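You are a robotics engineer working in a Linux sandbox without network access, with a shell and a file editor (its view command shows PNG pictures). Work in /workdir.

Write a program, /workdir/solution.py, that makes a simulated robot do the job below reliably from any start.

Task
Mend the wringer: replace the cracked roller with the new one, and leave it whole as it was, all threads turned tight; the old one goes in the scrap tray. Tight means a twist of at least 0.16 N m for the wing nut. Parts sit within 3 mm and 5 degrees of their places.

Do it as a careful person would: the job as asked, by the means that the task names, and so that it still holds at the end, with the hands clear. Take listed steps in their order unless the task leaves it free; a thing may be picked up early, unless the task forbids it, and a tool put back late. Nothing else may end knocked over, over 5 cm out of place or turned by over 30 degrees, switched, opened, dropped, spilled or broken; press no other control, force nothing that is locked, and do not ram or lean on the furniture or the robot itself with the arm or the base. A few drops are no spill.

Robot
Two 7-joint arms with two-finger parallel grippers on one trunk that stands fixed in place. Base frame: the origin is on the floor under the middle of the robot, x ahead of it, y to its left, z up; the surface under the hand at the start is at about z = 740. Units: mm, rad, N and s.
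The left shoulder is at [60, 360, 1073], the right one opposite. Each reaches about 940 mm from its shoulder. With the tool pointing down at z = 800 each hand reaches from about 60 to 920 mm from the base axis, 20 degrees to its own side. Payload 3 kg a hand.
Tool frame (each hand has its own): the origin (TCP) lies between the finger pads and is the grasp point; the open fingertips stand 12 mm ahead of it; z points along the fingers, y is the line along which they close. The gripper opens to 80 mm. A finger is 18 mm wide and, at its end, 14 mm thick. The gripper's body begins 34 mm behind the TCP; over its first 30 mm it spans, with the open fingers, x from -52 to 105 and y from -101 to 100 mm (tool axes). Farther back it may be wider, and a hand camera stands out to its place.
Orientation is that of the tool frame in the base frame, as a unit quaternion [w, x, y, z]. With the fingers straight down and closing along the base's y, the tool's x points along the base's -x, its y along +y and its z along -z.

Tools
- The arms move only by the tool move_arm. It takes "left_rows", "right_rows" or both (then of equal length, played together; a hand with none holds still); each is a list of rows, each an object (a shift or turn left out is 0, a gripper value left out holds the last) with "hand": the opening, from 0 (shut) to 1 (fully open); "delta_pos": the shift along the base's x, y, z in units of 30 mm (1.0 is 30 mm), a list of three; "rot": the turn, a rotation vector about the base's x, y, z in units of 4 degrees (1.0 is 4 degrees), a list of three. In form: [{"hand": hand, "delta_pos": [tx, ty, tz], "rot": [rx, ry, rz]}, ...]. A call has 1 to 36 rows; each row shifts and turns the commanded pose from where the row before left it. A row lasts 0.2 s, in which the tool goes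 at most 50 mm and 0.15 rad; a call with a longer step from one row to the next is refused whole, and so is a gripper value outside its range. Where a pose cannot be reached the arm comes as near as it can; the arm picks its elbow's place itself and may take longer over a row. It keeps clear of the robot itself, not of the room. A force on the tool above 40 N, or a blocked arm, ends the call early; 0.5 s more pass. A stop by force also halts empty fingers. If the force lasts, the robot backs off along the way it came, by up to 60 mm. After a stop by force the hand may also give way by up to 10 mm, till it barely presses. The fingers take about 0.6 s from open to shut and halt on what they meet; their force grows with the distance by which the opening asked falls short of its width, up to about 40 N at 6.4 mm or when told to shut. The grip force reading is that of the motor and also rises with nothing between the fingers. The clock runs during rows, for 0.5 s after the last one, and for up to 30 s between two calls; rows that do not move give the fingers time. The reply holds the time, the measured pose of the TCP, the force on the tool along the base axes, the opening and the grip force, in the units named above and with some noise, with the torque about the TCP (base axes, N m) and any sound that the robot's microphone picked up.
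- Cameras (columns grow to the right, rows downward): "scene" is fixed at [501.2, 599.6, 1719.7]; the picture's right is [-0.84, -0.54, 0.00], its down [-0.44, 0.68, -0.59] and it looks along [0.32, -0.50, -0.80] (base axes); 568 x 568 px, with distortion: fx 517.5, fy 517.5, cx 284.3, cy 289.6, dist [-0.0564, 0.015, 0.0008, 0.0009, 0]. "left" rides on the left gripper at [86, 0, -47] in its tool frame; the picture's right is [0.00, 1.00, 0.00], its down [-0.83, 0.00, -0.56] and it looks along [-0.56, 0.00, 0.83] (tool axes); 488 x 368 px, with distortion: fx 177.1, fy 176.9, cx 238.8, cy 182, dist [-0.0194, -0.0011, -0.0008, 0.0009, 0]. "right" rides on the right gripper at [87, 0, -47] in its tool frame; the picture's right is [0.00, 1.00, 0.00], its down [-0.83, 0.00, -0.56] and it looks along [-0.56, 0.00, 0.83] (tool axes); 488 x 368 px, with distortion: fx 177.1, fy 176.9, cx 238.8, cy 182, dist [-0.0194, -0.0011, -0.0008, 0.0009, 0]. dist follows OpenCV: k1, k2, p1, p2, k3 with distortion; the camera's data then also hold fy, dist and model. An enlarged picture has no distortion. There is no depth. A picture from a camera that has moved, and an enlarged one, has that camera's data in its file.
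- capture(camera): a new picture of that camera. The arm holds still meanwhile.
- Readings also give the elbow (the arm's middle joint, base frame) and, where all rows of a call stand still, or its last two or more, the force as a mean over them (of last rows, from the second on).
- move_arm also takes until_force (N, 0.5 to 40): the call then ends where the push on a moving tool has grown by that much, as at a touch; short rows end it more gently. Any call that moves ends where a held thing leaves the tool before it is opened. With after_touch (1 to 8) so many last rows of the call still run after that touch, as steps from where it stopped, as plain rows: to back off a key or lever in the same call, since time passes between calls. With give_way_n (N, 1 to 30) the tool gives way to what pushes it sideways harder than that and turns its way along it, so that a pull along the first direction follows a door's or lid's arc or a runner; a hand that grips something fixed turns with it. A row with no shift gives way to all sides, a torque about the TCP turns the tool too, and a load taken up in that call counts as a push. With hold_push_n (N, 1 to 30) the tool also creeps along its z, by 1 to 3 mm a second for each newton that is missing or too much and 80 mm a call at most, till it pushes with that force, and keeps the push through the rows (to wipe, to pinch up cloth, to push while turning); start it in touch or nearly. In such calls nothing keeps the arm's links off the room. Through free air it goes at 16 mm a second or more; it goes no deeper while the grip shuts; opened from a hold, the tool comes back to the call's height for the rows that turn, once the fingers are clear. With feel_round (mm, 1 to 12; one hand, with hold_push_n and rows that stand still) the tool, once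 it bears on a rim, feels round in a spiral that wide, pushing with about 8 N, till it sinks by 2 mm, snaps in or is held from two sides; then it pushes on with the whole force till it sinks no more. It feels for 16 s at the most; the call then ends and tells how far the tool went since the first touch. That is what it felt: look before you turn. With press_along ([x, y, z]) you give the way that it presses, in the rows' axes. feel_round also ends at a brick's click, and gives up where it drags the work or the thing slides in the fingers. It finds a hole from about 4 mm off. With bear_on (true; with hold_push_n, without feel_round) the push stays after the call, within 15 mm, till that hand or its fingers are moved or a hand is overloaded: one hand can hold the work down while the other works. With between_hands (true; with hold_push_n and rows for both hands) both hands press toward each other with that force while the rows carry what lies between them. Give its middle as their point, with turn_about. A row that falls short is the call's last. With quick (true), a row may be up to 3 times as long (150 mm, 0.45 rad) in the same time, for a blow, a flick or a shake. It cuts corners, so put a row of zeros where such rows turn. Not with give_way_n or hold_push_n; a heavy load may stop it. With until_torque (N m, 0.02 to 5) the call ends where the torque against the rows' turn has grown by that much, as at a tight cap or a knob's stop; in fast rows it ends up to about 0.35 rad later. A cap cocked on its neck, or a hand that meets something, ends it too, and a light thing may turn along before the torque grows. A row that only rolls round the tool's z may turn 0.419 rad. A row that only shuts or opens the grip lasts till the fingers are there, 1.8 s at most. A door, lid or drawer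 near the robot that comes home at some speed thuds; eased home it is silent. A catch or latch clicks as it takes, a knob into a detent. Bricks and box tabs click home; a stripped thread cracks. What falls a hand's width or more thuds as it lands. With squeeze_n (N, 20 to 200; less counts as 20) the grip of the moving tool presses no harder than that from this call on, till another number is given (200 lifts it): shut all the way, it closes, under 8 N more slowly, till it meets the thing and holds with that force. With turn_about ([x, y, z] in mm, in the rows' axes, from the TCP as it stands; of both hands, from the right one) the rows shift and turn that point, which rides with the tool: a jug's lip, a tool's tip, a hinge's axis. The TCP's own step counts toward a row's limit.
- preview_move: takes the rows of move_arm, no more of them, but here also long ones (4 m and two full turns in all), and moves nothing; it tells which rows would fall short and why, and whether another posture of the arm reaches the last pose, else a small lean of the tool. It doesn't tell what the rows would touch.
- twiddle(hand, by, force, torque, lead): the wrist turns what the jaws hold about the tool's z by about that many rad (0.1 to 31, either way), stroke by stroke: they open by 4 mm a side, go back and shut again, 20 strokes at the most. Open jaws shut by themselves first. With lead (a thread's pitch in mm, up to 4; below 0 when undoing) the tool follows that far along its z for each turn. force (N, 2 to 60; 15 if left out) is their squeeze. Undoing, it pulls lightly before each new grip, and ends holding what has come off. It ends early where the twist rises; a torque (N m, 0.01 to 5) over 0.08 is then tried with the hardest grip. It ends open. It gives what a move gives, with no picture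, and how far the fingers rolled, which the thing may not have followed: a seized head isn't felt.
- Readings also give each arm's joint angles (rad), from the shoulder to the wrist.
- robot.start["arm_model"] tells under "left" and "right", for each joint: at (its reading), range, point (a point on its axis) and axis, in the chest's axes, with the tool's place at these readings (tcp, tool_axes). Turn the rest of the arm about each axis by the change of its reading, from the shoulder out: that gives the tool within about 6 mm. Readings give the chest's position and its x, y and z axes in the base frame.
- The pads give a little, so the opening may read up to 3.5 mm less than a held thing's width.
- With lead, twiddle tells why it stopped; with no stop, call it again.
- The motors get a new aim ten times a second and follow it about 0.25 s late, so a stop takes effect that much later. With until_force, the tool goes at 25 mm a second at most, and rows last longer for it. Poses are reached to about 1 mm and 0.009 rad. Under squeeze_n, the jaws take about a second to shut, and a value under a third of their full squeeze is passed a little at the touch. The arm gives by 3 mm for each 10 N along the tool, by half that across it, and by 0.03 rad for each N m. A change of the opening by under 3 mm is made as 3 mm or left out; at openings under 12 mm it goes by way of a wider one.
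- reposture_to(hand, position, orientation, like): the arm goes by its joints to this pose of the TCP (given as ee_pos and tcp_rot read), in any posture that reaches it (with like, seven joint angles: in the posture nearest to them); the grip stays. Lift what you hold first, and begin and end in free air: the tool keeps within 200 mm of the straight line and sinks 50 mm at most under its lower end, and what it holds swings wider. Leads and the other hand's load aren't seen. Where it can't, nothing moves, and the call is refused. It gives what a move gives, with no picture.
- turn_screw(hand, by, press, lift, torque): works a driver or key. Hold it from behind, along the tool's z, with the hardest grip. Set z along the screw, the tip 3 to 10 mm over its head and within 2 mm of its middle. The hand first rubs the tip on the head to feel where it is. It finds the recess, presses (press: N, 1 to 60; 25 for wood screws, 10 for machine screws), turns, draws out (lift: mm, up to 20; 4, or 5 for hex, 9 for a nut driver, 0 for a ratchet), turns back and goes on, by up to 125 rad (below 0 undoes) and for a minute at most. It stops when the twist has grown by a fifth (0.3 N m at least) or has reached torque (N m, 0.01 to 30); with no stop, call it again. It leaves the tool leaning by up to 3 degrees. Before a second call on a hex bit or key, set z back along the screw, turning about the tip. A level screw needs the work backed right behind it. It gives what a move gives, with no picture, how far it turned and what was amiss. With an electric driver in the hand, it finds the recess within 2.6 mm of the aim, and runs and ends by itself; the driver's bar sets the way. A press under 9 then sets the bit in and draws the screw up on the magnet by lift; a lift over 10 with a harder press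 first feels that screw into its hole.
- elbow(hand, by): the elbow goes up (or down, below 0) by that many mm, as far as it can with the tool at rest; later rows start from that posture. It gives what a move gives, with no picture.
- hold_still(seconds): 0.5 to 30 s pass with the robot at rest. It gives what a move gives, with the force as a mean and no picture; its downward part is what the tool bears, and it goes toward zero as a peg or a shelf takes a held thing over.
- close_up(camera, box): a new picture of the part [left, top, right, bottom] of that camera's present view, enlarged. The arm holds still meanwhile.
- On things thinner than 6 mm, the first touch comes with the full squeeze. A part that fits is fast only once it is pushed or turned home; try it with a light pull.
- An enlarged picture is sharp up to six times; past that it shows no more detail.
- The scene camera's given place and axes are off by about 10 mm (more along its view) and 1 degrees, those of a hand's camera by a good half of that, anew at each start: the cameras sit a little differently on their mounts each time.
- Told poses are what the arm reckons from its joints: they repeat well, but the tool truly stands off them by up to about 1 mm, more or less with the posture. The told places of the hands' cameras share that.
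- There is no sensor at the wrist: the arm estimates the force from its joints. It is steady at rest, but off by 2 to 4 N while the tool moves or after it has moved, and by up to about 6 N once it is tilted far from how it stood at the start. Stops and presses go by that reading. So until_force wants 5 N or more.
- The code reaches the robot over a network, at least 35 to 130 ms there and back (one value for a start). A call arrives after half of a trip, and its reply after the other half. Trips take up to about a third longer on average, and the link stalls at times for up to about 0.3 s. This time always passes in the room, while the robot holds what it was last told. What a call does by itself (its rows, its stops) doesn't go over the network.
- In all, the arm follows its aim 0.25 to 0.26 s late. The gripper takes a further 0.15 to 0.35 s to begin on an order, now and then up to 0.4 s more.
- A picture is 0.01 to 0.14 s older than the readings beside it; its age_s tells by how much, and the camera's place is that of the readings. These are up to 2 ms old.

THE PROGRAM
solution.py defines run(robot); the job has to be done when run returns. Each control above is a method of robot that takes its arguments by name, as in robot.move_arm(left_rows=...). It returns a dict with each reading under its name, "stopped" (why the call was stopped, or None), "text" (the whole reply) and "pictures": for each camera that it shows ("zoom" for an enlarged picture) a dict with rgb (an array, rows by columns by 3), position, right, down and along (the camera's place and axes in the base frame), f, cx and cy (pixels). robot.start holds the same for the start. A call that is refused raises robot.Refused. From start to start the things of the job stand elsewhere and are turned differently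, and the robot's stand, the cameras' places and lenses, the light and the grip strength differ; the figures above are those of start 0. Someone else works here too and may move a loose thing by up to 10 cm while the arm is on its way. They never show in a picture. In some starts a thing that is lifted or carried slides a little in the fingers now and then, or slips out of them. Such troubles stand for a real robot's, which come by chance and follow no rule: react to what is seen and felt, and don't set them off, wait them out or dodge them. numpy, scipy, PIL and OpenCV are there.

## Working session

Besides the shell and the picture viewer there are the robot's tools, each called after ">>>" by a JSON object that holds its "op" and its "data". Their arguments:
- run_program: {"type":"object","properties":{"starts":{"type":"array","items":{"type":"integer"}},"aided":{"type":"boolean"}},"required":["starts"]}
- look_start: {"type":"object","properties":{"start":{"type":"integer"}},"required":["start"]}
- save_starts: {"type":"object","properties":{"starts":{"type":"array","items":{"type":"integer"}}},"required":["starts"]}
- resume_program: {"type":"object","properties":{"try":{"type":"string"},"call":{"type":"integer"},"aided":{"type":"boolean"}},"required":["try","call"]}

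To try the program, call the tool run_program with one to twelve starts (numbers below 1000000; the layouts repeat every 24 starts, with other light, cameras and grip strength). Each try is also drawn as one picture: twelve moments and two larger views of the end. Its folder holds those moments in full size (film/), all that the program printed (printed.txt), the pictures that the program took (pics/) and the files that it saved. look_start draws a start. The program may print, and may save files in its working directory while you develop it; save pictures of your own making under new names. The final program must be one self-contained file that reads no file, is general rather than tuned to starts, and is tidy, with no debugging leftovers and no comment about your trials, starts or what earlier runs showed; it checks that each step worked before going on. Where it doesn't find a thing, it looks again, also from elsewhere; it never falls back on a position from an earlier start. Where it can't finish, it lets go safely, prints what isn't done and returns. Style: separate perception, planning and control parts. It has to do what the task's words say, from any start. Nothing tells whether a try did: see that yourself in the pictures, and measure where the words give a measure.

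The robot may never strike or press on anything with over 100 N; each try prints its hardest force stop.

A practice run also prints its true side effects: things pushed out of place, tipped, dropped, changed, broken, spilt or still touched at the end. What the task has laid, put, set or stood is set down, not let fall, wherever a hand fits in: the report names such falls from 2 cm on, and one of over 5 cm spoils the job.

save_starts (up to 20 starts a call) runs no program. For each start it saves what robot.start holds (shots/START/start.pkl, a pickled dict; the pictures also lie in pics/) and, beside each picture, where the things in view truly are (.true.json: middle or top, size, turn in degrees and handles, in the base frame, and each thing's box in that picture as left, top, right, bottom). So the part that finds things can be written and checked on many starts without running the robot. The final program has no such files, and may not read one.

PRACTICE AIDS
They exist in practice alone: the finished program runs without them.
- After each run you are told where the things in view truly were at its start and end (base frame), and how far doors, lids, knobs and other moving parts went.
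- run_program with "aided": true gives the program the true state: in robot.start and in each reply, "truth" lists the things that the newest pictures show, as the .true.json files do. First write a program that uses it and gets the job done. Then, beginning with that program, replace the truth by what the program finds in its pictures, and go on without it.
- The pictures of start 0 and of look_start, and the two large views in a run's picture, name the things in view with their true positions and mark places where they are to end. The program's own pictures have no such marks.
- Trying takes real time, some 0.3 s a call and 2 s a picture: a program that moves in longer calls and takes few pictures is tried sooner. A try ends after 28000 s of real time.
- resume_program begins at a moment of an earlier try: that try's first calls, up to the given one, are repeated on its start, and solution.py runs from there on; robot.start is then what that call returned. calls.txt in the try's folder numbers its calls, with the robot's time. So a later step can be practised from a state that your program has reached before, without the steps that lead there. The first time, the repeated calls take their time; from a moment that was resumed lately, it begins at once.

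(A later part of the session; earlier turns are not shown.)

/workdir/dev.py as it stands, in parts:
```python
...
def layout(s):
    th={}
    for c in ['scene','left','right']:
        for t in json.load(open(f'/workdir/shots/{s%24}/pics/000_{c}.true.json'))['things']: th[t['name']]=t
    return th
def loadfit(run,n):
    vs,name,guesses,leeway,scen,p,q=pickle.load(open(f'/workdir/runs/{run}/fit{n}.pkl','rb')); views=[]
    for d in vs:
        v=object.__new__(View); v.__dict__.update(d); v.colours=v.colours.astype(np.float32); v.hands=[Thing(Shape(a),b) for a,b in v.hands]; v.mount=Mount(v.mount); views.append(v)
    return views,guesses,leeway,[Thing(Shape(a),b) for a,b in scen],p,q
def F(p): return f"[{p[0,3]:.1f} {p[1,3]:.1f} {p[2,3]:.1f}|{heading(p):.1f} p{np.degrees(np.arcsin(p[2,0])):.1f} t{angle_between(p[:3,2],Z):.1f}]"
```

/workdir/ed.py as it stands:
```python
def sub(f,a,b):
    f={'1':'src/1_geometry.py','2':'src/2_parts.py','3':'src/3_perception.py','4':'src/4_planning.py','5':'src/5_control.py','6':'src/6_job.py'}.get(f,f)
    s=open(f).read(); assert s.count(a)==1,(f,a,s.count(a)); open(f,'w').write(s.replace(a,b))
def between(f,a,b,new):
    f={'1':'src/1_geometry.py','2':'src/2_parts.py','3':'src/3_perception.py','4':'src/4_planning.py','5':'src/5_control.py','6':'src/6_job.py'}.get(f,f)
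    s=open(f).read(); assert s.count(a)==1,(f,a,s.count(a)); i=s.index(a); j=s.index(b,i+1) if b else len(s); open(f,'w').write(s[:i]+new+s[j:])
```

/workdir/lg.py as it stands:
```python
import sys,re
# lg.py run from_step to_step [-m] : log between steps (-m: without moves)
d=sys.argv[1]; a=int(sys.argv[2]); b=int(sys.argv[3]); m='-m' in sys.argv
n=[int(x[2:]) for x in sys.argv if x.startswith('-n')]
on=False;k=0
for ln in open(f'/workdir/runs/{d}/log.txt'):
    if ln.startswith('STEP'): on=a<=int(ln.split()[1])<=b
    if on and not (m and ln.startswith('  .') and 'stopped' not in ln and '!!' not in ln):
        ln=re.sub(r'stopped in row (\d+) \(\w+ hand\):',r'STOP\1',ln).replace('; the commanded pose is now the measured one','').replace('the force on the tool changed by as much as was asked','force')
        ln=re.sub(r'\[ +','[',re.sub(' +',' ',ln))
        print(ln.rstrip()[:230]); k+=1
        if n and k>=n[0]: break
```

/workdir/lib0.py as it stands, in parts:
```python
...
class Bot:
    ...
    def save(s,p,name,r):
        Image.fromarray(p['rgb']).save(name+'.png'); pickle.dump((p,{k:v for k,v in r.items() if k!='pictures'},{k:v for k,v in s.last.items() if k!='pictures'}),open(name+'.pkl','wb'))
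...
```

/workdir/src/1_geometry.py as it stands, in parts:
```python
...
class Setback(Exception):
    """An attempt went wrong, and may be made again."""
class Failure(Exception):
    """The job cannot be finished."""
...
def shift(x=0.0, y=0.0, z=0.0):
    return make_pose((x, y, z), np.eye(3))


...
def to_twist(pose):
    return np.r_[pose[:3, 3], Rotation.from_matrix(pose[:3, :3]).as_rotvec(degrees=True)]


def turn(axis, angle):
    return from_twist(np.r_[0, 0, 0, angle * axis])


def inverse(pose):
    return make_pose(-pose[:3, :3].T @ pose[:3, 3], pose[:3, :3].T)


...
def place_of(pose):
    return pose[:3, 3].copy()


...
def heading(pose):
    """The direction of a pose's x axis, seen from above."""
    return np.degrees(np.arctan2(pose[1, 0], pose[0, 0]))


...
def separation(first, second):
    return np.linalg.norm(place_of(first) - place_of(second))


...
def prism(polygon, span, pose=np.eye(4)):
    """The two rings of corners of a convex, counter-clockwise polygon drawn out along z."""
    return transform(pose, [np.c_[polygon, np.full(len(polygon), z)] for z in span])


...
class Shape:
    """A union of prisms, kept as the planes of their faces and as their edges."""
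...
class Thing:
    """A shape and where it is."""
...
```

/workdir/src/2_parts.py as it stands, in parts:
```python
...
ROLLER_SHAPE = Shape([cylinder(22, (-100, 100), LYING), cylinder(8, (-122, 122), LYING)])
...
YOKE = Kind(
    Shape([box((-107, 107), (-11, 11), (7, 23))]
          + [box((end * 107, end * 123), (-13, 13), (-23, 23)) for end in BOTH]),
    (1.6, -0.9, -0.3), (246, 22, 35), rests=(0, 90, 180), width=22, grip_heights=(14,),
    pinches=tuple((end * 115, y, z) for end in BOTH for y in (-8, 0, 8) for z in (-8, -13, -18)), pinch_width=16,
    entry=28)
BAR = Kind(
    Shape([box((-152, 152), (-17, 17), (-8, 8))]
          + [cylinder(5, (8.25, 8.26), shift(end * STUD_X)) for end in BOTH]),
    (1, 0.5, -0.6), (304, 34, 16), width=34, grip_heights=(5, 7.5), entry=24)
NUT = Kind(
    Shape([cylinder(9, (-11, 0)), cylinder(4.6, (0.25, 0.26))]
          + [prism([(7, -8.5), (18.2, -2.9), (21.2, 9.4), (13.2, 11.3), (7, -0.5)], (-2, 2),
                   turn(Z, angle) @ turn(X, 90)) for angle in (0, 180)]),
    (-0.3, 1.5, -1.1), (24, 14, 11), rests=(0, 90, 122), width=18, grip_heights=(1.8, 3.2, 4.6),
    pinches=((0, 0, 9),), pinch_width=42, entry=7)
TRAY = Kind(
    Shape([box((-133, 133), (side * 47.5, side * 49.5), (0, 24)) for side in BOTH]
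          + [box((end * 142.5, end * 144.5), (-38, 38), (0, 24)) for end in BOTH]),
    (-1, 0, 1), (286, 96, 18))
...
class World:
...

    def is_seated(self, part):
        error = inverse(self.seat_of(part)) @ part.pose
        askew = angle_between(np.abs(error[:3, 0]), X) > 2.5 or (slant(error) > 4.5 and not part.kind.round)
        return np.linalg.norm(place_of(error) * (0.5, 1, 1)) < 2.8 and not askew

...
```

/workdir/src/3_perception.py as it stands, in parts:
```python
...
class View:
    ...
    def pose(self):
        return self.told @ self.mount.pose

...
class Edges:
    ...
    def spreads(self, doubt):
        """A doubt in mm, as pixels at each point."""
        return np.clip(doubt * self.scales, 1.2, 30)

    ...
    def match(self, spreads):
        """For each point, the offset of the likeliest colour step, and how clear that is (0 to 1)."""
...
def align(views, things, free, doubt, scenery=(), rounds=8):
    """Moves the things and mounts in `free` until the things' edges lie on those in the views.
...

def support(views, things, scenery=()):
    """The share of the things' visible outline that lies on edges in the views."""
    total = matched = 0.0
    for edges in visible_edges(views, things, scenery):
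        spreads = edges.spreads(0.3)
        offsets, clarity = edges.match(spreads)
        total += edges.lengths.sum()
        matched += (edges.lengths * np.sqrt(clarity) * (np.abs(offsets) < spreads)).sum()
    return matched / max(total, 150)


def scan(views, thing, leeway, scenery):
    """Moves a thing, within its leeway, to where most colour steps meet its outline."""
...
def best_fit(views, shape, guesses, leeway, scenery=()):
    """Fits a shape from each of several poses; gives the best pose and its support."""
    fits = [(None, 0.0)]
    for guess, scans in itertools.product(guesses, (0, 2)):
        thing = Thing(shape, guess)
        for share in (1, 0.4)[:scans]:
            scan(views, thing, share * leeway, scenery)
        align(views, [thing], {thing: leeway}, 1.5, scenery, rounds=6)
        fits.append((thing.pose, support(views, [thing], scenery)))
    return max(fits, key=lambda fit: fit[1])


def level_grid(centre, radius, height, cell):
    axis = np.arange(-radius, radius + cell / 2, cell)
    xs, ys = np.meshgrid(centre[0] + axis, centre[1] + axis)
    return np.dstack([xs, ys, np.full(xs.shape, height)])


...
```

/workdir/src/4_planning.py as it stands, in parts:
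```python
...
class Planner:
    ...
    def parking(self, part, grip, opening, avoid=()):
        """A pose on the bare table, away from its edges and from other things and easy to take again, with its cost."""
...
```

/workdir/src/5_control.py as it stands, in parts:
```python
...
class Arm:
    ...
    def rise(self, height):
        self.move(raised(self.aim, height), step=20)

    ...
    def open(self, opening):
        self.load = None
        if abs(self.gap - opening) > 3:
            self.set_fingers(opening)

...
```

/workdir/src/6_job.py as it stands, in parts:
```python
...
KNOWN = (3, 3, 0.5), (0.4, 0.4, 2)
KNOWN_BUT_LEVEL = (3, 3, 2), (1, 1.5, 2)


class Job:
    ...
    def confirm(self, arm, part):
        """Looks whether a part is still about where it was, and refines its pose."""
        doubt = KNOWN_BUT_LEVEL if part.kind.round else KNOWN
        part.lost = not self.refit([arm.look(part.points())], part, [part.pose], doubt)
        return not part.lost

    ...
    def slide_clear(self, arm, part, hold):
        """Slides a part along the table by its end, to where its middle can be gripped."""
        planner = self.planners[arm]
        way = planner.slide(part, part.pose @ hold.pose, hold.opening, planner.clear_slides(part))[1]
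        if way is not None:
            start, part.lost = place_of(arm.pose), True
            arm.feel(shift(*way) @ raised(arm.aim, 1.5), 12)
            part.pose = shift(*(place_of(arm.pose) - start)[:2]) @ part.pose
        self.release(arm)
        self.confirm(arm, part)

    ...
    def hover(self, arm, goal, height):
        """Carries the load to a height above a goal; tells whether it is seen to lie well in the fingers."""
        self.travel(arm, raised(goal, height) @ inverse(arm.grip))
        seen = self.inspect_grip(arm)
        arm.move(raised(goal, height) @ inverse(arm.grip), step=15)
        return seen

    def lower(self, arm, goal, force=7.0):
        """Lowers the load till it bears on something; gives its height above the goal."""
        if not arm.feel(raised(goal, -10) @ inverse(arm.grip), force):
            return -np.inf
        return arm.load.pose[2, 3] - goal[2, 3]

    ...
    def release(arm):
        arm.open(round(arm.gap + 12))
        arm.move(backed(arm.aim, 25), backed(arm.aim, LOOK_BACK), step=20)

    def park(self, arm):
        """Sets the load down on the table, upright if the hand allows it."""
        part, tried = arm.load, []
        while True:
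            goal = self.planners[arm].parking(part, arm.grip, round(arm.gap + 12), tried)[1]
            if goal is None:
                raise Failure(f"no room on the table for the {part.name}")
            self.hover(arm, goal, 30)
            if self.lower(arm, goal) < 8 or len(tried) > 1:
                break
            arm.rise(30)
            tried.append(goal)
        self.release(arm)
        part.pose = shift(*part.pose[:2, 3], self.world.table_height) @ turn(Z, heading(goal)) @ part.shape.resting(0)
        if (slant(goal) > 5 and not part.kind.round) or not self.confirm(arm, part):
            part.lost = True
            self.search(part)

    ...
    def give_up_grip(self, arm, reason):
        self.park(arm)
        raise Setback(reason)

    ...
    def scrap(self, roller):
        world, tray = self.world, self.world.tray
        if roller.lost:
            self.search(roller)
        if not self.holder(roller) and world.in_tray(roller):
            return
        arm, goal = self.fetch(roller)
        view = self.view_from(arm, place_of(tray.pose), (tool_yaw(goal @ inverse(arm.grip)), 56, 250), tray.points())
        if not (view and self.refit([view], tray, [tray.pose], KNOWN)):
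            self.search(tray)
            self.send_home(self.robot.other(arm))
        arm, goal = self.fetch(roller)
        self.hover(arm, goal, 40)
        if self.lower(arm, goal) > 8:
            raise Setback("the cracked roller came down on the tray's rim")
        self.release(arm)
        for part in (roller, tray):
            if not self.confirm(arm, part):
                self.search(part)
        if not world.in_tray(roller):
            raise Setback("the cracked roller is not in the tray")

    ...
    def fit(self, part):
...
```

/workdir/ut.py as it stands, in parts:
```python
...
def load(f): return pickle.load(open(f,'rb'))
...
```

```bash
cd /workdir && python3 lg.py 022_start24 9 9 | cut -c1-200 | grep -B9 -A12 "Setback" ; echo 30; python3 lg.py 022_start30 12 12 | cut -c1-200 | grep -B5 -A9 "Setback"; echo 25;  python3 lg.py 022_start25 9 9 | cut -c1-200 | grep -B2 -A30 "Setback" | grep -v "q=0.[1-5]"
```

```text
 .350 t605 l n1 [674.8 482.6 752.7] y14.9 F[0. -0.9 0.9] Tz0.05 g17.2 j7=-0.03
 .351 t607 l n7 [675.3 482.8 778.1] y14.9 F[0.5 0.5 0. ] Tz-0.07 g17.2 j7=-0.03
 fit65 inspect_grip nut q=0.95 [676.8 483.0 776.3|15.0 p0.7 r-0.3] from [675.7 483.2 775.8|15.1 p0.4 r-0.1] n3 0.3s
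 .353 t613 l n25 [769.5 131.1 953.4] y72.2 F[-0.4 0.2 0.6] Tz0.04 g17.2 j7=1.51
 fit66 inspect_grip nut q=0.95 [769.9 132.3 951.6|72.1 p0.2 r-0.1] from [770.0 132.5 951.5|72.1 p0.1 r0.0] n3 0.4s
 .355 t614 l n2 [769.8 132.4 953.5] y72.2 F[0. -0.3 1.5] Tz0.06 g17.2 j7=1.51
 .356 t616 l n9 [769.9 132.3 934.9] y72.2 F[-0.4 -0.5 2.4] Tz0.06 g16.0 j7=1.51 STOP7 force; the commanded pose now lies on the row's line, as far along as th
 .357 t624 l n35 [771.4 133.1 934.8] y162.2 F[-4.1 2.8 4.5] Tz0.05 g16.0 j7=-2.91
 .358 t625 l n2 [771.8 132.3 937.8] y162.4 F[-0.4 0.5 -1. ] Tz-0.04 g16.0 j7=-2.91
Setback (screw on the left wing nut): the thread of the left wing nut did not catch.
 .359 t626 l n4 [771.8 132.1 968.2] y162.5 F[-0.7 -0.9 0.4] Tz0.00 g16.0 j7=-2.92
 .360 t627 r n1 [559.5 -400.4 1089.8] y0.2 F[0.3 -1.6 -0.1] Tz0.05 g53.6 j7=-0.08
 .361 t635 l n36 [768.5 132.3 955.2] y72.3 F[-0.9 -0.1 1. ] Tz0.15 g16.0 j7=1.51
 .362 t636 l n1 [768.5 132.3 954.9] y72.2 F[-0.8 -0.3 1.1] Tz0.15 g16.0 j7=1.51
 fit67 inspect_grip nut q=0.93 [770.0 136.2 951.2|95.4 p-3.3 r1.8] from [769.0 133.3 952.9|72.2 p-0.3 r-0.1] n3 0.3s
 .364 t638 l n5 [766.3 130.4 955.4] y49.7 F[0. 0.6 -1.2] Tz0.02 g16.0 j7=1.18
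 .365 t640 l n9 [766.7 130.3 935.2] y49.2 F[-0.1 -0.2 2.1] Tz0.05 g16.0 j7=1.17 STOP8 force; the commanded pose now lies on the row's line, as far along as th
 .366 t647 l n35 [772.5 131.9 933.5] y139.2 F[-8.2 4.8 -0.8] Tz0.01 g16.0 j7=-3.30
 .367 t648 l n2 [772.5 131.9 933.5] y139.4 F[-5.4 3.7 -7.7] Tz0.04 g16.0 j7=-3.30
 .368 t649 l n1 [772.5 131.9 933.5] y139.4 F[-6.8 4.7 -2.4] Tz0.03 g16.0 j7=-3.30
 .369 t651 l n1 [772.5 132. 933.6] y139.4 F[-0.9 0.8 0.5] Tz0.02 g54.0 j7=-3.30
 .370 t652 l n4 [773.8 129.7 974.4] y139.4 F[-0.1 0.5 0.5] Tz-0.01 g54.0 j7=-3.31
30
STEP 12 tighten the right wing nut call 493 t=857.8
 .494 t861 l n11 [559.5 400.2 1090.6] y0.2 F[-1.2 -1.1 1.4] Tz0.02 g54.1 j7=-0.07
 .495 t864 r n13 [769.4 -84.2 983.6] y-23.9 F[0.4 -1.1 0. ] Tz0.13 g54.3 j7=0.78
 .497 t866 r n8 [769.9 -83.9 983.5] y156.7 F[0. -1.5 0.5] Tz0.11 g54.3 j7=-2.21
 fit78 take_hold nut q=0.58 [770.0 -84.4 928.4|-23.7 p0.5 r0.5] from [770.1 -84.4 928.3|155.6 p-0.2 r-0.6] n6 1.1s
Setback (tighten the right wing nut): the right wing nut is not seen on its stud.
 .499 t873 r n26 [769.1 -84.2 983.9] y-23.7 F[0.4 -1.5 1.2] Tz0.16 g54.3 j7=0.77
 .501 t875 r n8 [769.9 -84.9 984.3] y156.8 F[0.4 -2.4 0.8] Tz0.13 g54.3 j7=-2.22
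 fit79 take_hold nut q=0.61 [769.9 -84.4 928.4|156.1 p0.1 r-0.2] from [770.1 -84.4 928.3|155.6 p-0.2 r-0.6] n6 1.1s
 .503 t878 r n3 [770.1 -84.5 961.3] y156.3 F[0.6 -1.5 2.3] Tz0.28 g54.3 j7=-2.20
 .504 t880 r n9 [769.9 -84.4 929.3] y156.3 F[-0.8 -1.5 1.5] Tz0.19 g54.3 j7=-2.20
 .505 t882 r n1 [769.8 -84.3 929.3] y155.9 F[-0.4 -2. 1.8] Tz0.21 g17.0 j7=-2.19
 . still 0.06 0.21
 .507 t891 r n36 [770.2 -84.5 928.5] y-24.1 F[-0.5 -2.1 0.7] Tz0.23 g17.0 j7=0.76
 .508 t892 r n1 [770.1 -84.5 928.5] y-24.1 F[-0.6 -1.6 0.6] Tz0.22 g54.1 j7=0.76
25
 fit72 inspect_grip nut q=0.92 [665.2 459.3 775.6|44.9 p0.7 r0.3] from [665.5 458.8 775.5|45.0 p0.3 r-0.2] n3 0.4s
 .369 t620 l n24 [664.7 459. 905.2] y44.9 F[-0.4 0.2 0.2] Tz0.03 g0.0 j7=0.47 STOP6 the held thing left the tool !!heard: thud
Setback (screw on the left wing nut): the left wing nut slipped out of the fingers.
 .370 t622 l n1 [664.7 458.9 905.3] y44.9 F[-0.6 0.4 0.9] Tz0.05 g54.0 j7=0.47
 .371 t623 l n4 [663.7 459.7 950.1] y44.9 F[-1.6 -0.2 1. ] Tz0.21 g54.0 j7=0.50
 .372 t624 r n1 [560.2 -400.4 1089.9] y0.4 F[1.1 -0.5 -0.5] Tz-0.06 g54.0 j7=-0.07
 .374 t627 l n10 [603.4 458.1 989. ] y-0.2 F[0.2 0.1 0.8] Tz0.13 g54.0 j7=-0.21
 fit73 sightings nut q=0.89 [664.9 458.8 749.6|-134.9 p0.6 r1.0] from [656.6 457.7 751.0|60.0 p0.0 r0.0] n6 0.5s
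 .380 t637 l n14 [632.6 542.6 929.4] y-70.2 F[1. -1.6 1.3] Tz0.21 g54.0 j7=-1.75
 fit82 verify nut q=0.76 [663.8 458.5 751.3|-134.3 p-0.6 r1.7] from [664.9 458.8 749.6|-134.9 p0.6 r1.0] n1 0.1s
 .382 t639 l n1 [632.7 542.6 929.6] y-70.2 F[0.9 -1.5 1.1] Tz0.21 g39.8 j7=-1.75
 .383 t642 l n13 [661.7 459.8 823.3] y-134.3 F[-1. 1.9 1.2] Tz-0.07 g39.8 j7=-2.55
 fit83 confirm nut q=0.94 [663.4 458.0 750.9|-135.2 p-0.8 r0.8] from [663.8 458.5 751.3|-134.3 p-0.6 r1.7] n1 0.1s
 .385 t644 l n4 [662.4 458.4 784.6] y-135.3 F[-1. 0.3 0.6] Tz0.20 g39.8 j7=-2.54
 .386 t646 l n9 [663.5 458.2 752.8] y-135.3 F[-0.7 0.8 0.9] Tz0.15 g39.8 j7=-2.54 STOP9 force; the commanded pose now lies on the row's line, as far along as th
 .387 t647 l n2 [663.5 458.3 754.1] y-135.3 F[-0.4 0.8 0.7] Tz0.17 g39.8 j7=-2.54
 .388 t648 l n1 [663.6 458.3 754. ] y-135.3 F[-0.6 0.8 0.6] Tz0.17 g17.0 j7=-2.54
 .389 t650 l n7 [663.5 457.9 778.6] y-135.3 F[-0.8 0.3 0.2] Tz-0.01 g17.0 j7=-2.54
 fit84 inspect_grip nut q=0.92 [662.4 456.9 775.7|-134.8 p0.5 r-0.8] from [662.7 458.4 775.9|-135.2 p-0.8 r0.7] n3 0.4s
 .391 t659 l n36 [721. 132.8 954.5] y71.3 F[0.3 -0.2 0.8] Tz0.06 g17.0 j7=1.44
 fit85 inspect_grip nut q=0.93 [721.1 135.0 951.4|72.0 p-0.1 r-0.2] from [721.1 135.1 951.3|72.0 p0.1 r0.1] n3 0.4s
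 .393 t660 l n2 [721. 132.8 954.3] y71.3 F[0.2 -0.1 0.8] Tz0.06 g17.0 j7=1.44
 .394 t662 l n9 [720.6 134.5 935.5] y71.3 F[-0.9 0.1 1.1] Tz0.24 g17.0 j7=1.43 STOP7 force; the commanded pose now lies on the row's line, as far along as th
 .395 t670 l n35 [720.4 134.3 934.5] y160.6 F[-7.7 2.7 2.2] Tz0.12 g17.0 j7=-2.98
 .396 t671 l n2 [720.4 134.3 934.6] y160.6 F[-5.3 1.6 -5.4] Tz0.11 g17.0 j7=-2.98
```

```bash
cd /workdir && python3 lg.py 022_start32 5 5 | cut -c1-200 | sed -n 1,9p; python3 - <<'EOF'
from PIL import Image
ims=[Image.open(f'runs/022_start32/fit{n}.jpg') for n in (44,45,47)]+[Image.open('runs/022_start30/fit78.jpg')]
M=Image.new('RGB',(1464,744))
for k,i in enumerate(ims[:3]): M.paste(i,(488*k,0))
M.paste(ims[3],(0,372)); M.paste(Image.open('runs/022_start24/fit67.jpg'),(976,372)); M.save('v/a.png')
EOF
```

```text
STEP 5 put the cracked roller in the scrap tray call 240 t=398.2
 .241 t406 l n16 [559.9 399.6 1089.9] y-0.0 F[0.8 -0.2 3.6] Tz-0.18 g33.9 j7=-0.08
 .242 t408 r n1 [559.8 -400.4 1090.1] y-0.3 F[-0.8 0. -2.4] Tz0.08 g66.4 j7=-0.07
 .243 t412 r n16 [719.6 12. 914.1] y89.8 F[-0.2 0.5 -1. ] Tz0.04 g66.4 j7=-0.96
 fit43 confirm roller q=0.92 [720.0 -5.8 851.4|90.1 p-0.9 r-0.3] from [719.4 0.6 843.5|90.0 p0.1 r0.0] n1 0.1s
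 .245 t417 r n4 [719.7 -5.3 922.3] y89.8 F[-1.1 -1.9 -2.2] Tz0.01 g66.4 j7=-0.97
 fit44 confirm roller q=0.75 [719.9 -5.8 853.1|90.4 p-2.2 r0.2] from [720.0 -5.8 851.4|90.1 p-0.9 r0.0] n1 0.1s
 .247 t419 r n4 [719.8 -4.8 886. ] y90.3 F[-1.6 0.2 -1.5] Tz-0.03 g66.4 j7=-0.97
 .248 t421 r n8 [720.3 -5.1 854.5] y90.3 F[0.9 -0.2 -1.7] Tz0.16 g66.4 j7=-0.96
```

View /workdir/v/a.png

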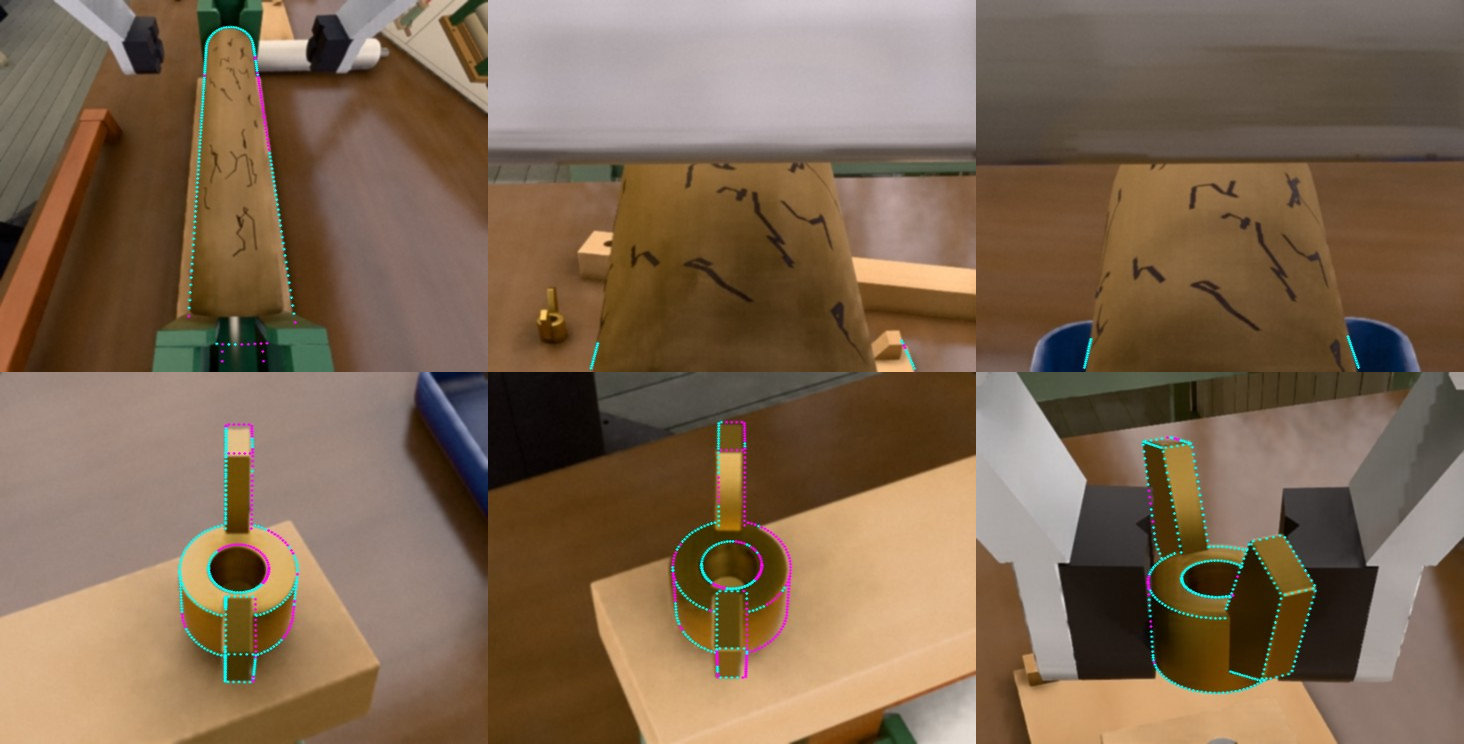

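```bash
cd /workdir && cat > /tmp/e1.py <<'EOF'
from ed import *
sub('3','''def support(views, things, scenery=()):
    """The share of the things' visible outline that lies on edges in the views."""''','''def support(views, things, scenery=(), tolerance=0.3):
    """The share of the things' visible outline that lies on edges in the views."""''')
sub('3',"        spreads = edges.spreads(0.3)\n","        spreads = edges.spreads(tolerance)\n")
between('3','''    fits = [(None, 0.0)]''','''def level_grid''','''    fits = [(-np.inf, None, 0.0)]
    for guess, scans in itertools.product(guesses, (0, 2)):
        thing = Thing(shape, guess)
        for share in (1, 0.4)[:scans]:
            scan(views, thing, share * leeway, scenery)
        align(views, [thing], {thing: leeway}, 1.5, scenery, rounds=6)
        quality = support(views, [thing], scenery, 0.3 if len(views) == 1 else 0.55)
        excess = np.maximum(np.abs(to_twist(inverse(guess) @ thing.pose)) / leeway - 2.2, 0)
        fits.append((quality - 0.06 * excess @ excess, thing.pose, quality))
    return max(fits, key=lambda fit: fit[0])[1:]


''')
sub('6','''KNOWN_BUT_LEVEL = (3, 3, 2), (1, 1.5, 2)
''','''KNOWN_BUT_LEVEL = (3, 3, 2), (1, 1.5, 2)
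SEATED = (1, 1, 0.3), (0.3, 0.2, 0.4)
''')
sub('6',"doubt = KNOWN_BUT_LEVEL if part.kind.round else KNOWN","doubt = SEATED if self.world.is_seated(part) else KNOWN_BUT_LEVEL if part.kind.round else KNOWN")
sub('2','''    def is_seated(self, part):
''','''    def is_seated(self, part):
        if part.seat is None:
            return False
''')
between('6','''        part, tried = arm.load, []''','''        self.release(arm)
        part.pose = shift(*part.pose[:2, 3]''','''        part, planner, opening = arm.load, self.planners[arm], round(arm.gap + 12)
        goal = planner.parking(part, arm.grip, opening)[1]
        if goal is None:
            raise Failure(f"no room on the table for the {part.name}")
        self.hover(arm, goal, 30)
        if self.lower(arm, goal) > 8:
            elsewhere = planner.parking(part, arm.grip, opening, [goal])[1]
            if elsewhere is not None:
                goal = elsewhere
                arm.rise(30)
                self.hover(arm, goal, 30)
                self.lower(arm, goal)
''')
sub('6','''        if self.lower(arm, goal) > 8:
            raise Setback("the cracked roller came down on the tray's rim")
''','''        if self.lower(arm, goal) > 14:
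            arm.rise(30)
            self.give_up_grip(arm, "the cracked roller came down on the tray's rim")
''')
EOF
python3 /tmp/e1.py; cat > /tmp/c.py <<'EOF'
exec(open('/workdir/dev.py').read())
import re,random
shapes=dict(roller=ROLLER_SHAPE,yoke=YOKE.shape,bar=BAR.shape,nut=NUT.shape,tray=TRAY.shape)
random.seed(1); n=0
for run in sorted(glob.glob('runs/022_*')):
    for ln in open(run+'/log.txt'):
        m=re.match(r'\s+fit(\d+) (\w+) (\w+) q=',ln)
        if not m or m[3] not in shapes or m[2] in('fit_spotted',): continue
        if m[2]=='sightings' or (m[2]!='confirm' and random.random()>0.3): continue
        views,g,lee,sc,p,q=loadfit(run[5:],m[1]); p2,q2=best_fit(views,shapes[m[3]],g,lee,sc); n+=1
        if separation(p,p2)>1.2 or q2<0.7: print(run[9:],m[1],m[2],m[3],'%.2f'%q,F(p),'-> %.2f'%q2,F(p2),'g',place_of(g[0]).round(1))
print(n)
EOF
timeout 570 python3 /tmp/c.py
```

```text
start24 48 confirm tray 0.59 [834.3 -326.7 741.7|8.8 p0.7 t1.2] -> 0.67 [835.0 -325.8 740.3|9.2 p-0.2 t1.0] g [ 836.2 -327.1  740.7]
start25 48 confirm tray 0.58 [789.8 -266.1 739.2|18.7 p0.1 t0.5] -> 0.58 [790.1 -266.1 739.2|18.7 p0.1 t0.3] g [ 789.9 -267.   739.3]
start25 67 inspect_grip bar 0.96 [798.1 498.4 773.5|149.9 p0.1 t0.1] -> 0.95 [797.0 499.1 773.5|149.9 p0.1 t0.1] g [796.6 498.4 774.1]
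start29 45 scrap tray 0.73 [781.1 -320.3 738.5|5.9 p0.2 t0.6] -> 0.72 [778.9 -321.1 739.1|6.0 p0.1 t0.5] g [ 778.5 -321.1  739.2]
start29 48 confirm tray 0.63 [780.9 -323.1 738.1|6.0 p0.1 t0.5] -> 0.62 [780.9 -323.1 738.1|6.0 p0.1 t0.6] g [ 781.1 -320.3  738.5]
start30 37 inspect_grip bar 1.00 [797.6 562.5 776.4|149.8 p-0.6 t0.6] -> 1.00 [796.4 563.2 776.2|149.8 p-0.5 t0.5] g [796.5 563.2 777.8]
start30 40 inspect_grip yoke 0.92 [768.6 51.8 921.0|89.8 p-0.8 t0.8] -> 0.91 [768.6 48.7 921.1|89.8 p-0.9 t0.9] g [768.7  48.7 920.1]
start30 48 confirm tray 0.50 [815.0 -293.4 738.7|174.9 p0.6 t0.7] -> 0.54 [815.5 -293.3 738.4|175.4 p0.9 t0.9] g [ 812.9 -289.2  739.2]
start30 53 confirm roller 1.00 [735.4 338.0 771.6|7.7 p-0.5 t0.6] -> 0.55 [740.1 337.3 763.3|8.2 p3.3 t3.3] g [740.5 335.9 761.5]
start31 40 inspect_grip yoke 0.98 [720.6 -55.4 921.5|90.2 p-0.1 t0.4] -> 0.98 [720.6 -50.4 921.9|90.3 p0.1 t0.3] g [719.8 -51.8 921.2]
start31 48 confirm tray 0.70 [832.2 -385.0 741.0|13.7 p0.1 t0.1] -> 0.69 [832.3 -385.0 741.0|13.7 p0.1 t0.1] g [ 835.  -385.2  740.5]
start32 35 confirm bar 0.91 [719.4 1.8 906.4|89.9 p0.7 t0.7] -> 0.69 [719.6 1.6 905.9|89.8 p0.5 t0.5] g [719.4   0.5 905.5]
start32 41 inspect_grip yoke 0.94 [568.1 -45.8 790.7|90.0 p-0.5 t0.5] -> 0.94 [568.0 -40.5 790.6|90.0 p-0.5 t0.7] g [567.2 -42.1 791.8]
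start32 43 confirm roller 0.92 [720.0 -5.8 851.4|90.1 p-0.9 t1.0] -> 0.84 [718.9 0.8 845.3|90.1 p0.0 t0.1] g [719.4   0.6 843.5]
start32 51 inspect_grip roller 0.44 [687.1 -321.3 800.6|10.5 p-4.8 t4.8] -> 0.43 [688.9 -323.5 806.5|10.2 p-2.0 t2.0] g [ 688.6 -322.   806.3]
start32 55 inspect_grip roller 0.35 [688.1 -320.3 812.0|11.1 p2.2 t2.2] -> 0.32 [687.5 -320.4 809.4|10.7 p16.4 t16.4] g [ 688.3 -321.3  805.8]
start32 57 inspect_grip roller 0.49 [688.9 -323.0 805.7|9.9 p-1.3 t1.3] -> 0.47 [687.6 -320.0 809.2|11.0 p14.6 t14.6] g [ 688.5 -321.3  805. ]
start33 41 inspect_grip yoke 0.98 [568.9 -50.7 793.7|90.0 p0.1 t0.2] -> 0.97 [568.8 -52.2 793.6|90.0 p0.1 t0.2] g [568.4 -53.6 793. ]
start33 69 inspect_grip bar 0.99 [720.2 -52.2 947.4|89.8 p0.3 t0.6] -> 0.99 [720.2 -50.6 947.5|89.8 p0.3 t0.6] g [719.9 -50.6 949.6]
start36 48 confirm tray 0.57 [852.9 -314.2 740.0|174.6 p0.1 t0.3] -> 0.59 [852.8 -314.2 740.0|174.6 p0.1 t0.6] g [ 854.1 -314.   740.1]
start36 52 verify tray 0.59 [852.4 -317.5 744.0|174.5 p1.0 t3.0] -> 0.60 [852.4 -317.6 744.0|174.5 p1.0 t3.4] g [ 850.6 -317.5  738. ]
start36 53 confirm roller 0.68 [852.3 291.1 764.5|97.7 p1.0 t12.1] -> 0.68 [852.3 291.1 764.5|97.7 p1.0 t12.3] g [856.4 290.2 762.3]
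start36 60 inspect_grip yoke 0.84 [771.3 54.0 921.6|90.7 p-0.0 t0.3] -> 0.83 [771.2 50.4 921.7|90.7 p-0.0 t0.1] g [771.3  50.4 921.6]
start41 35 confirm bar 0.61 [719.7 -100.6 906.9|90.0 p-0.2 t0.2] -> 0.61 [719.7 -99.2 906.1|90.0 p-0.2 t0.2] g [719.3 -99.9 905.6]
start41 48 confirm tray 0.71 [711.5 -394.1 741.2|8.4 p-0.5 t0.5] -> 0.65 [710.8 -394.4 740.8|8.5 p-0.2 t0.3] g [ 708.5 -393.7  740.4]
start51 48 confirm tray 0.63 [859.7 -234.7 737.6|30.0 p-1.2 t1.4] -> 0.63 [859.6 -234.7 737.6|30.0 p-1.1 t1.5] g [ 859.5 -231.8  739. ]
start51 57 inspect_grip yoke 0.99 [714.0 535.6 786.6|-164.4 p-0.8 t0.8] -> 0.89 [712.1 535.0 786.7|-164.3 p-0.3 t0.4] g [710.6 535.  787.1]
start62 48 confirm tray 0.59 [687.5 -403.7 739.5|163.6 p-0.2 t0.9] -> 0.60 [687.6 -403.7 739.5|163.6 p-0.2 t0.9] g [ 688.4 -403.5  739.4]
start69 43 confirm roller 0.91 [721.1 -106.8 852.8|89.8 p-0.8 t0.8] -> 0.88 [719.7 -101.5 844.5|89.8 p-0.1 t0.1] g [ 720.2 -101.   844.1]
start69 45 inspect_grip roller 0.63 [722.4 -108.9 922.3|89.9 p-2.6 t2.7] -> 0.34 [720.8 -107.9 933.4|89.2 p-17.9 t17.9] g [ 721.8 -107.7  932.8]
start69 46 scrap tray 0.62 [753.6 -436.4 740.1|9.4 p0.2 t0.9] -> 0.58 [751.8 -436.9 740.2|9.4 p0.1 t1.0] g [ 752.  -436.4  740.2]
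start69 49 confirm tray 0.66 [752.3 -436.4 740.8|9.3 p-0.1 t0.9] -> 0.66 [752.3 -436.4 740.8|9.3 p-0.1 t0.9] g [ 753.6 -436.4  740.1]
310
```

```bash
cd /workdir && python3 - <<'EOF'
from ed import *
sub('3',"quality - 0.06 * excess @ excess","quality - min(0.06 * excess @ excess, 0.15)")
from PIL import Image
L=[('30',48),('36',48),('25',48),('69',46),('29',45),('36',53)]
M=Image.new('RGB',(1464,744))
for k,(s,n) in enumerate(L): M.paste(Image.open(f'runs/022_start{s}/fit{n}.jpg'),(488*(k%3),372*(k//3)))
M.save('v/a.png')
EOF
python3 -c "
import json
for t in json.load(open('/workdir/shots/1/pics/000_scene.true.json'))['things']: print(t)" | cut -c1-260 | grep -i scrap
```

```text
{'name': 'scrap', 'top': [790.0, -268.0, 744.0], 'size': [284.0, 94.0], 'yaw': 19.0}
```

View /workdir/v/a.png

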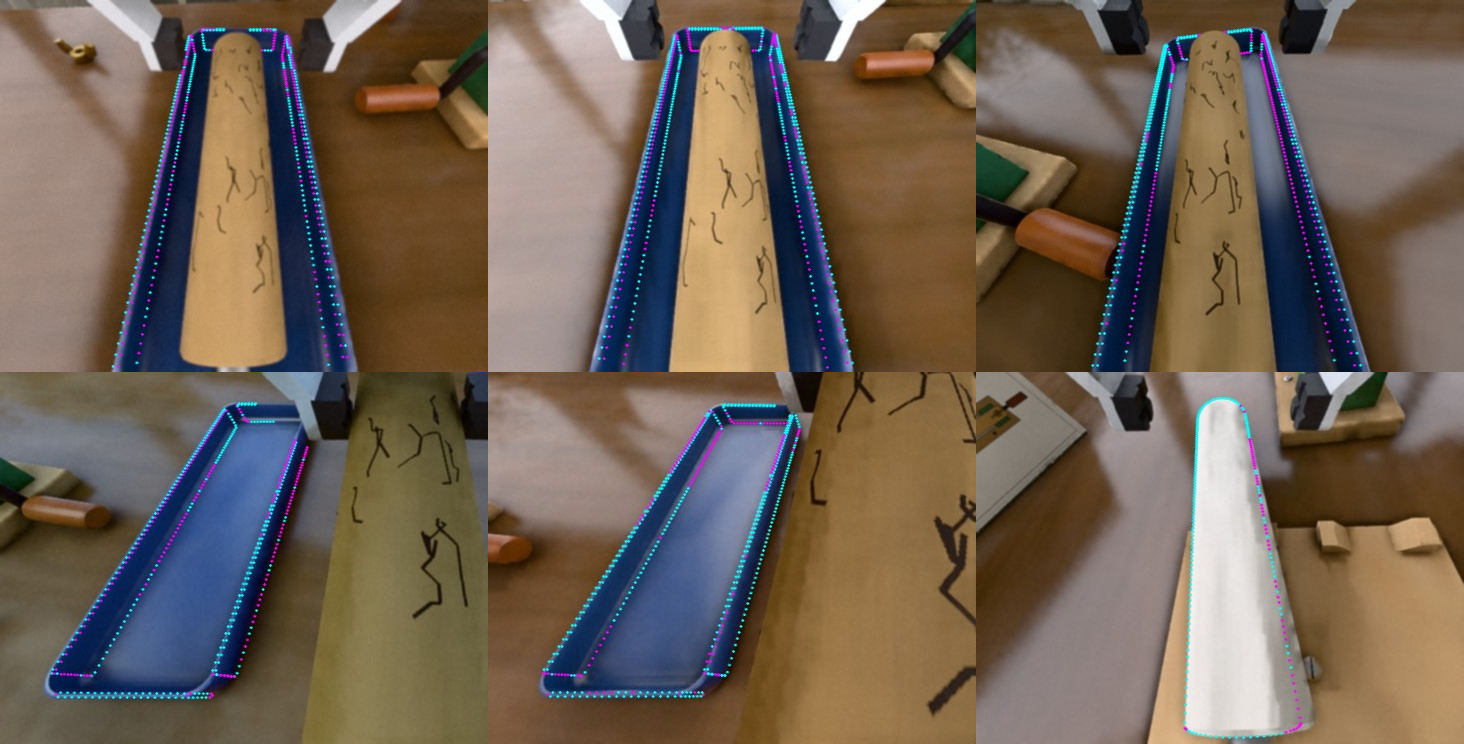

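```bash
cd /workdir && cat > /tmp/c.py <<'EOF'
exec(open('/workdir/dev.py').read())
import re
def rounded(a,b,r):
    return [(sx*(a-r)+r*np.cos(t),sy*(b-r)+r*np.sin(t)) for k,(sx,sy) in enumerate(((1,1),(-1,1),(-1,-1),(1,-1))) for t in np.radians(90*k+np.arange(0,91,22.5))]
cases=[]
for run in sorted(glob.glob('runs/022_*')):
    s=int(run.split('start')[1]); t=layout(s)['scrap']
    for ln in open(run+'/log.txt'):
        m=re.match(r'\s+fit(\d+) (\w+) tray q=',ln)
        if m and m[2] in('scrap','confirm','verify') and (s!=32 or int(m[1])<47): cases.append((s,m[2],loadfit(run[5:],m[1]),t))
print(len(cases))
V={'old':TRAY.shape}
for a,b,r,z in ((145,50,20,(23,24)),(145,50,20,(20,24)),(145,50,20,(0,24)),(146,51,20,(23,24)),(144,49,20,(23,24)),(145,50,14,(23,24)),(145,50,20,(22,23))): V[(a,b,r,z)]=Shape([prism(rounded(a,b,r),z)])
for k,sh in V.items():
    R=[]
    for s,w,(views,g,lee,sc,p,q),t in cases:
        p2,q2=best_fit(views,sh,[shift(*g[0][:2,3],740)@turn(Z,heading(g[0]))],lee,sc); R.append((q2,np.linalg.norm(p2[:2,3]-t['top'][:2]),p2[2,3]-740))
    R=np.array(R); print(k,'q mean %.2f min %.2f'%(R[:,0].mean(),R[:,0].min()),'err mean %.1f max %.1f'%(R[:,1].mean(),R[:,1].max()),'dz %.1f'%R[:,2].mean())
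EOF
python3 /tmp/c.py
```

```text
26
old q mean 0.66 min 0.49 err mean 2.1 max 4.0 dz 0.4
(145, 50, 20, (23, 24)) q mean 0.93 min 0.76 err mean 2.0 max 3.6 dz -0.6
(145, 50, 20, (20, 24)) q mean 0.86 min 0.65 err mean 2.2 max 3.9 dz -0.9
(145, 50, 20, (0, 24)) q mean 0.90 min 0.73 err mean 2.1 max 3.5 dz -0.6
(146, 51, 20, (23, 24)) q mean 0.90 min 0.73 err mean 2.3 max 5.3 dz -0.6
(144, 49, 20, (23, 24)) q mean 0.92 min 0.73 err mean 2.1 max 4.2 dz 0.4
(145, 50, 14, (23, 24)) q mean 0.94 min 0.77 err mean 1.9 max 3.5 dz -0.6
(145, 50, 20, (22, 23)) q mean 0.92 min 0.75 err mean 2.4 max 4.5 dz -0.3
```

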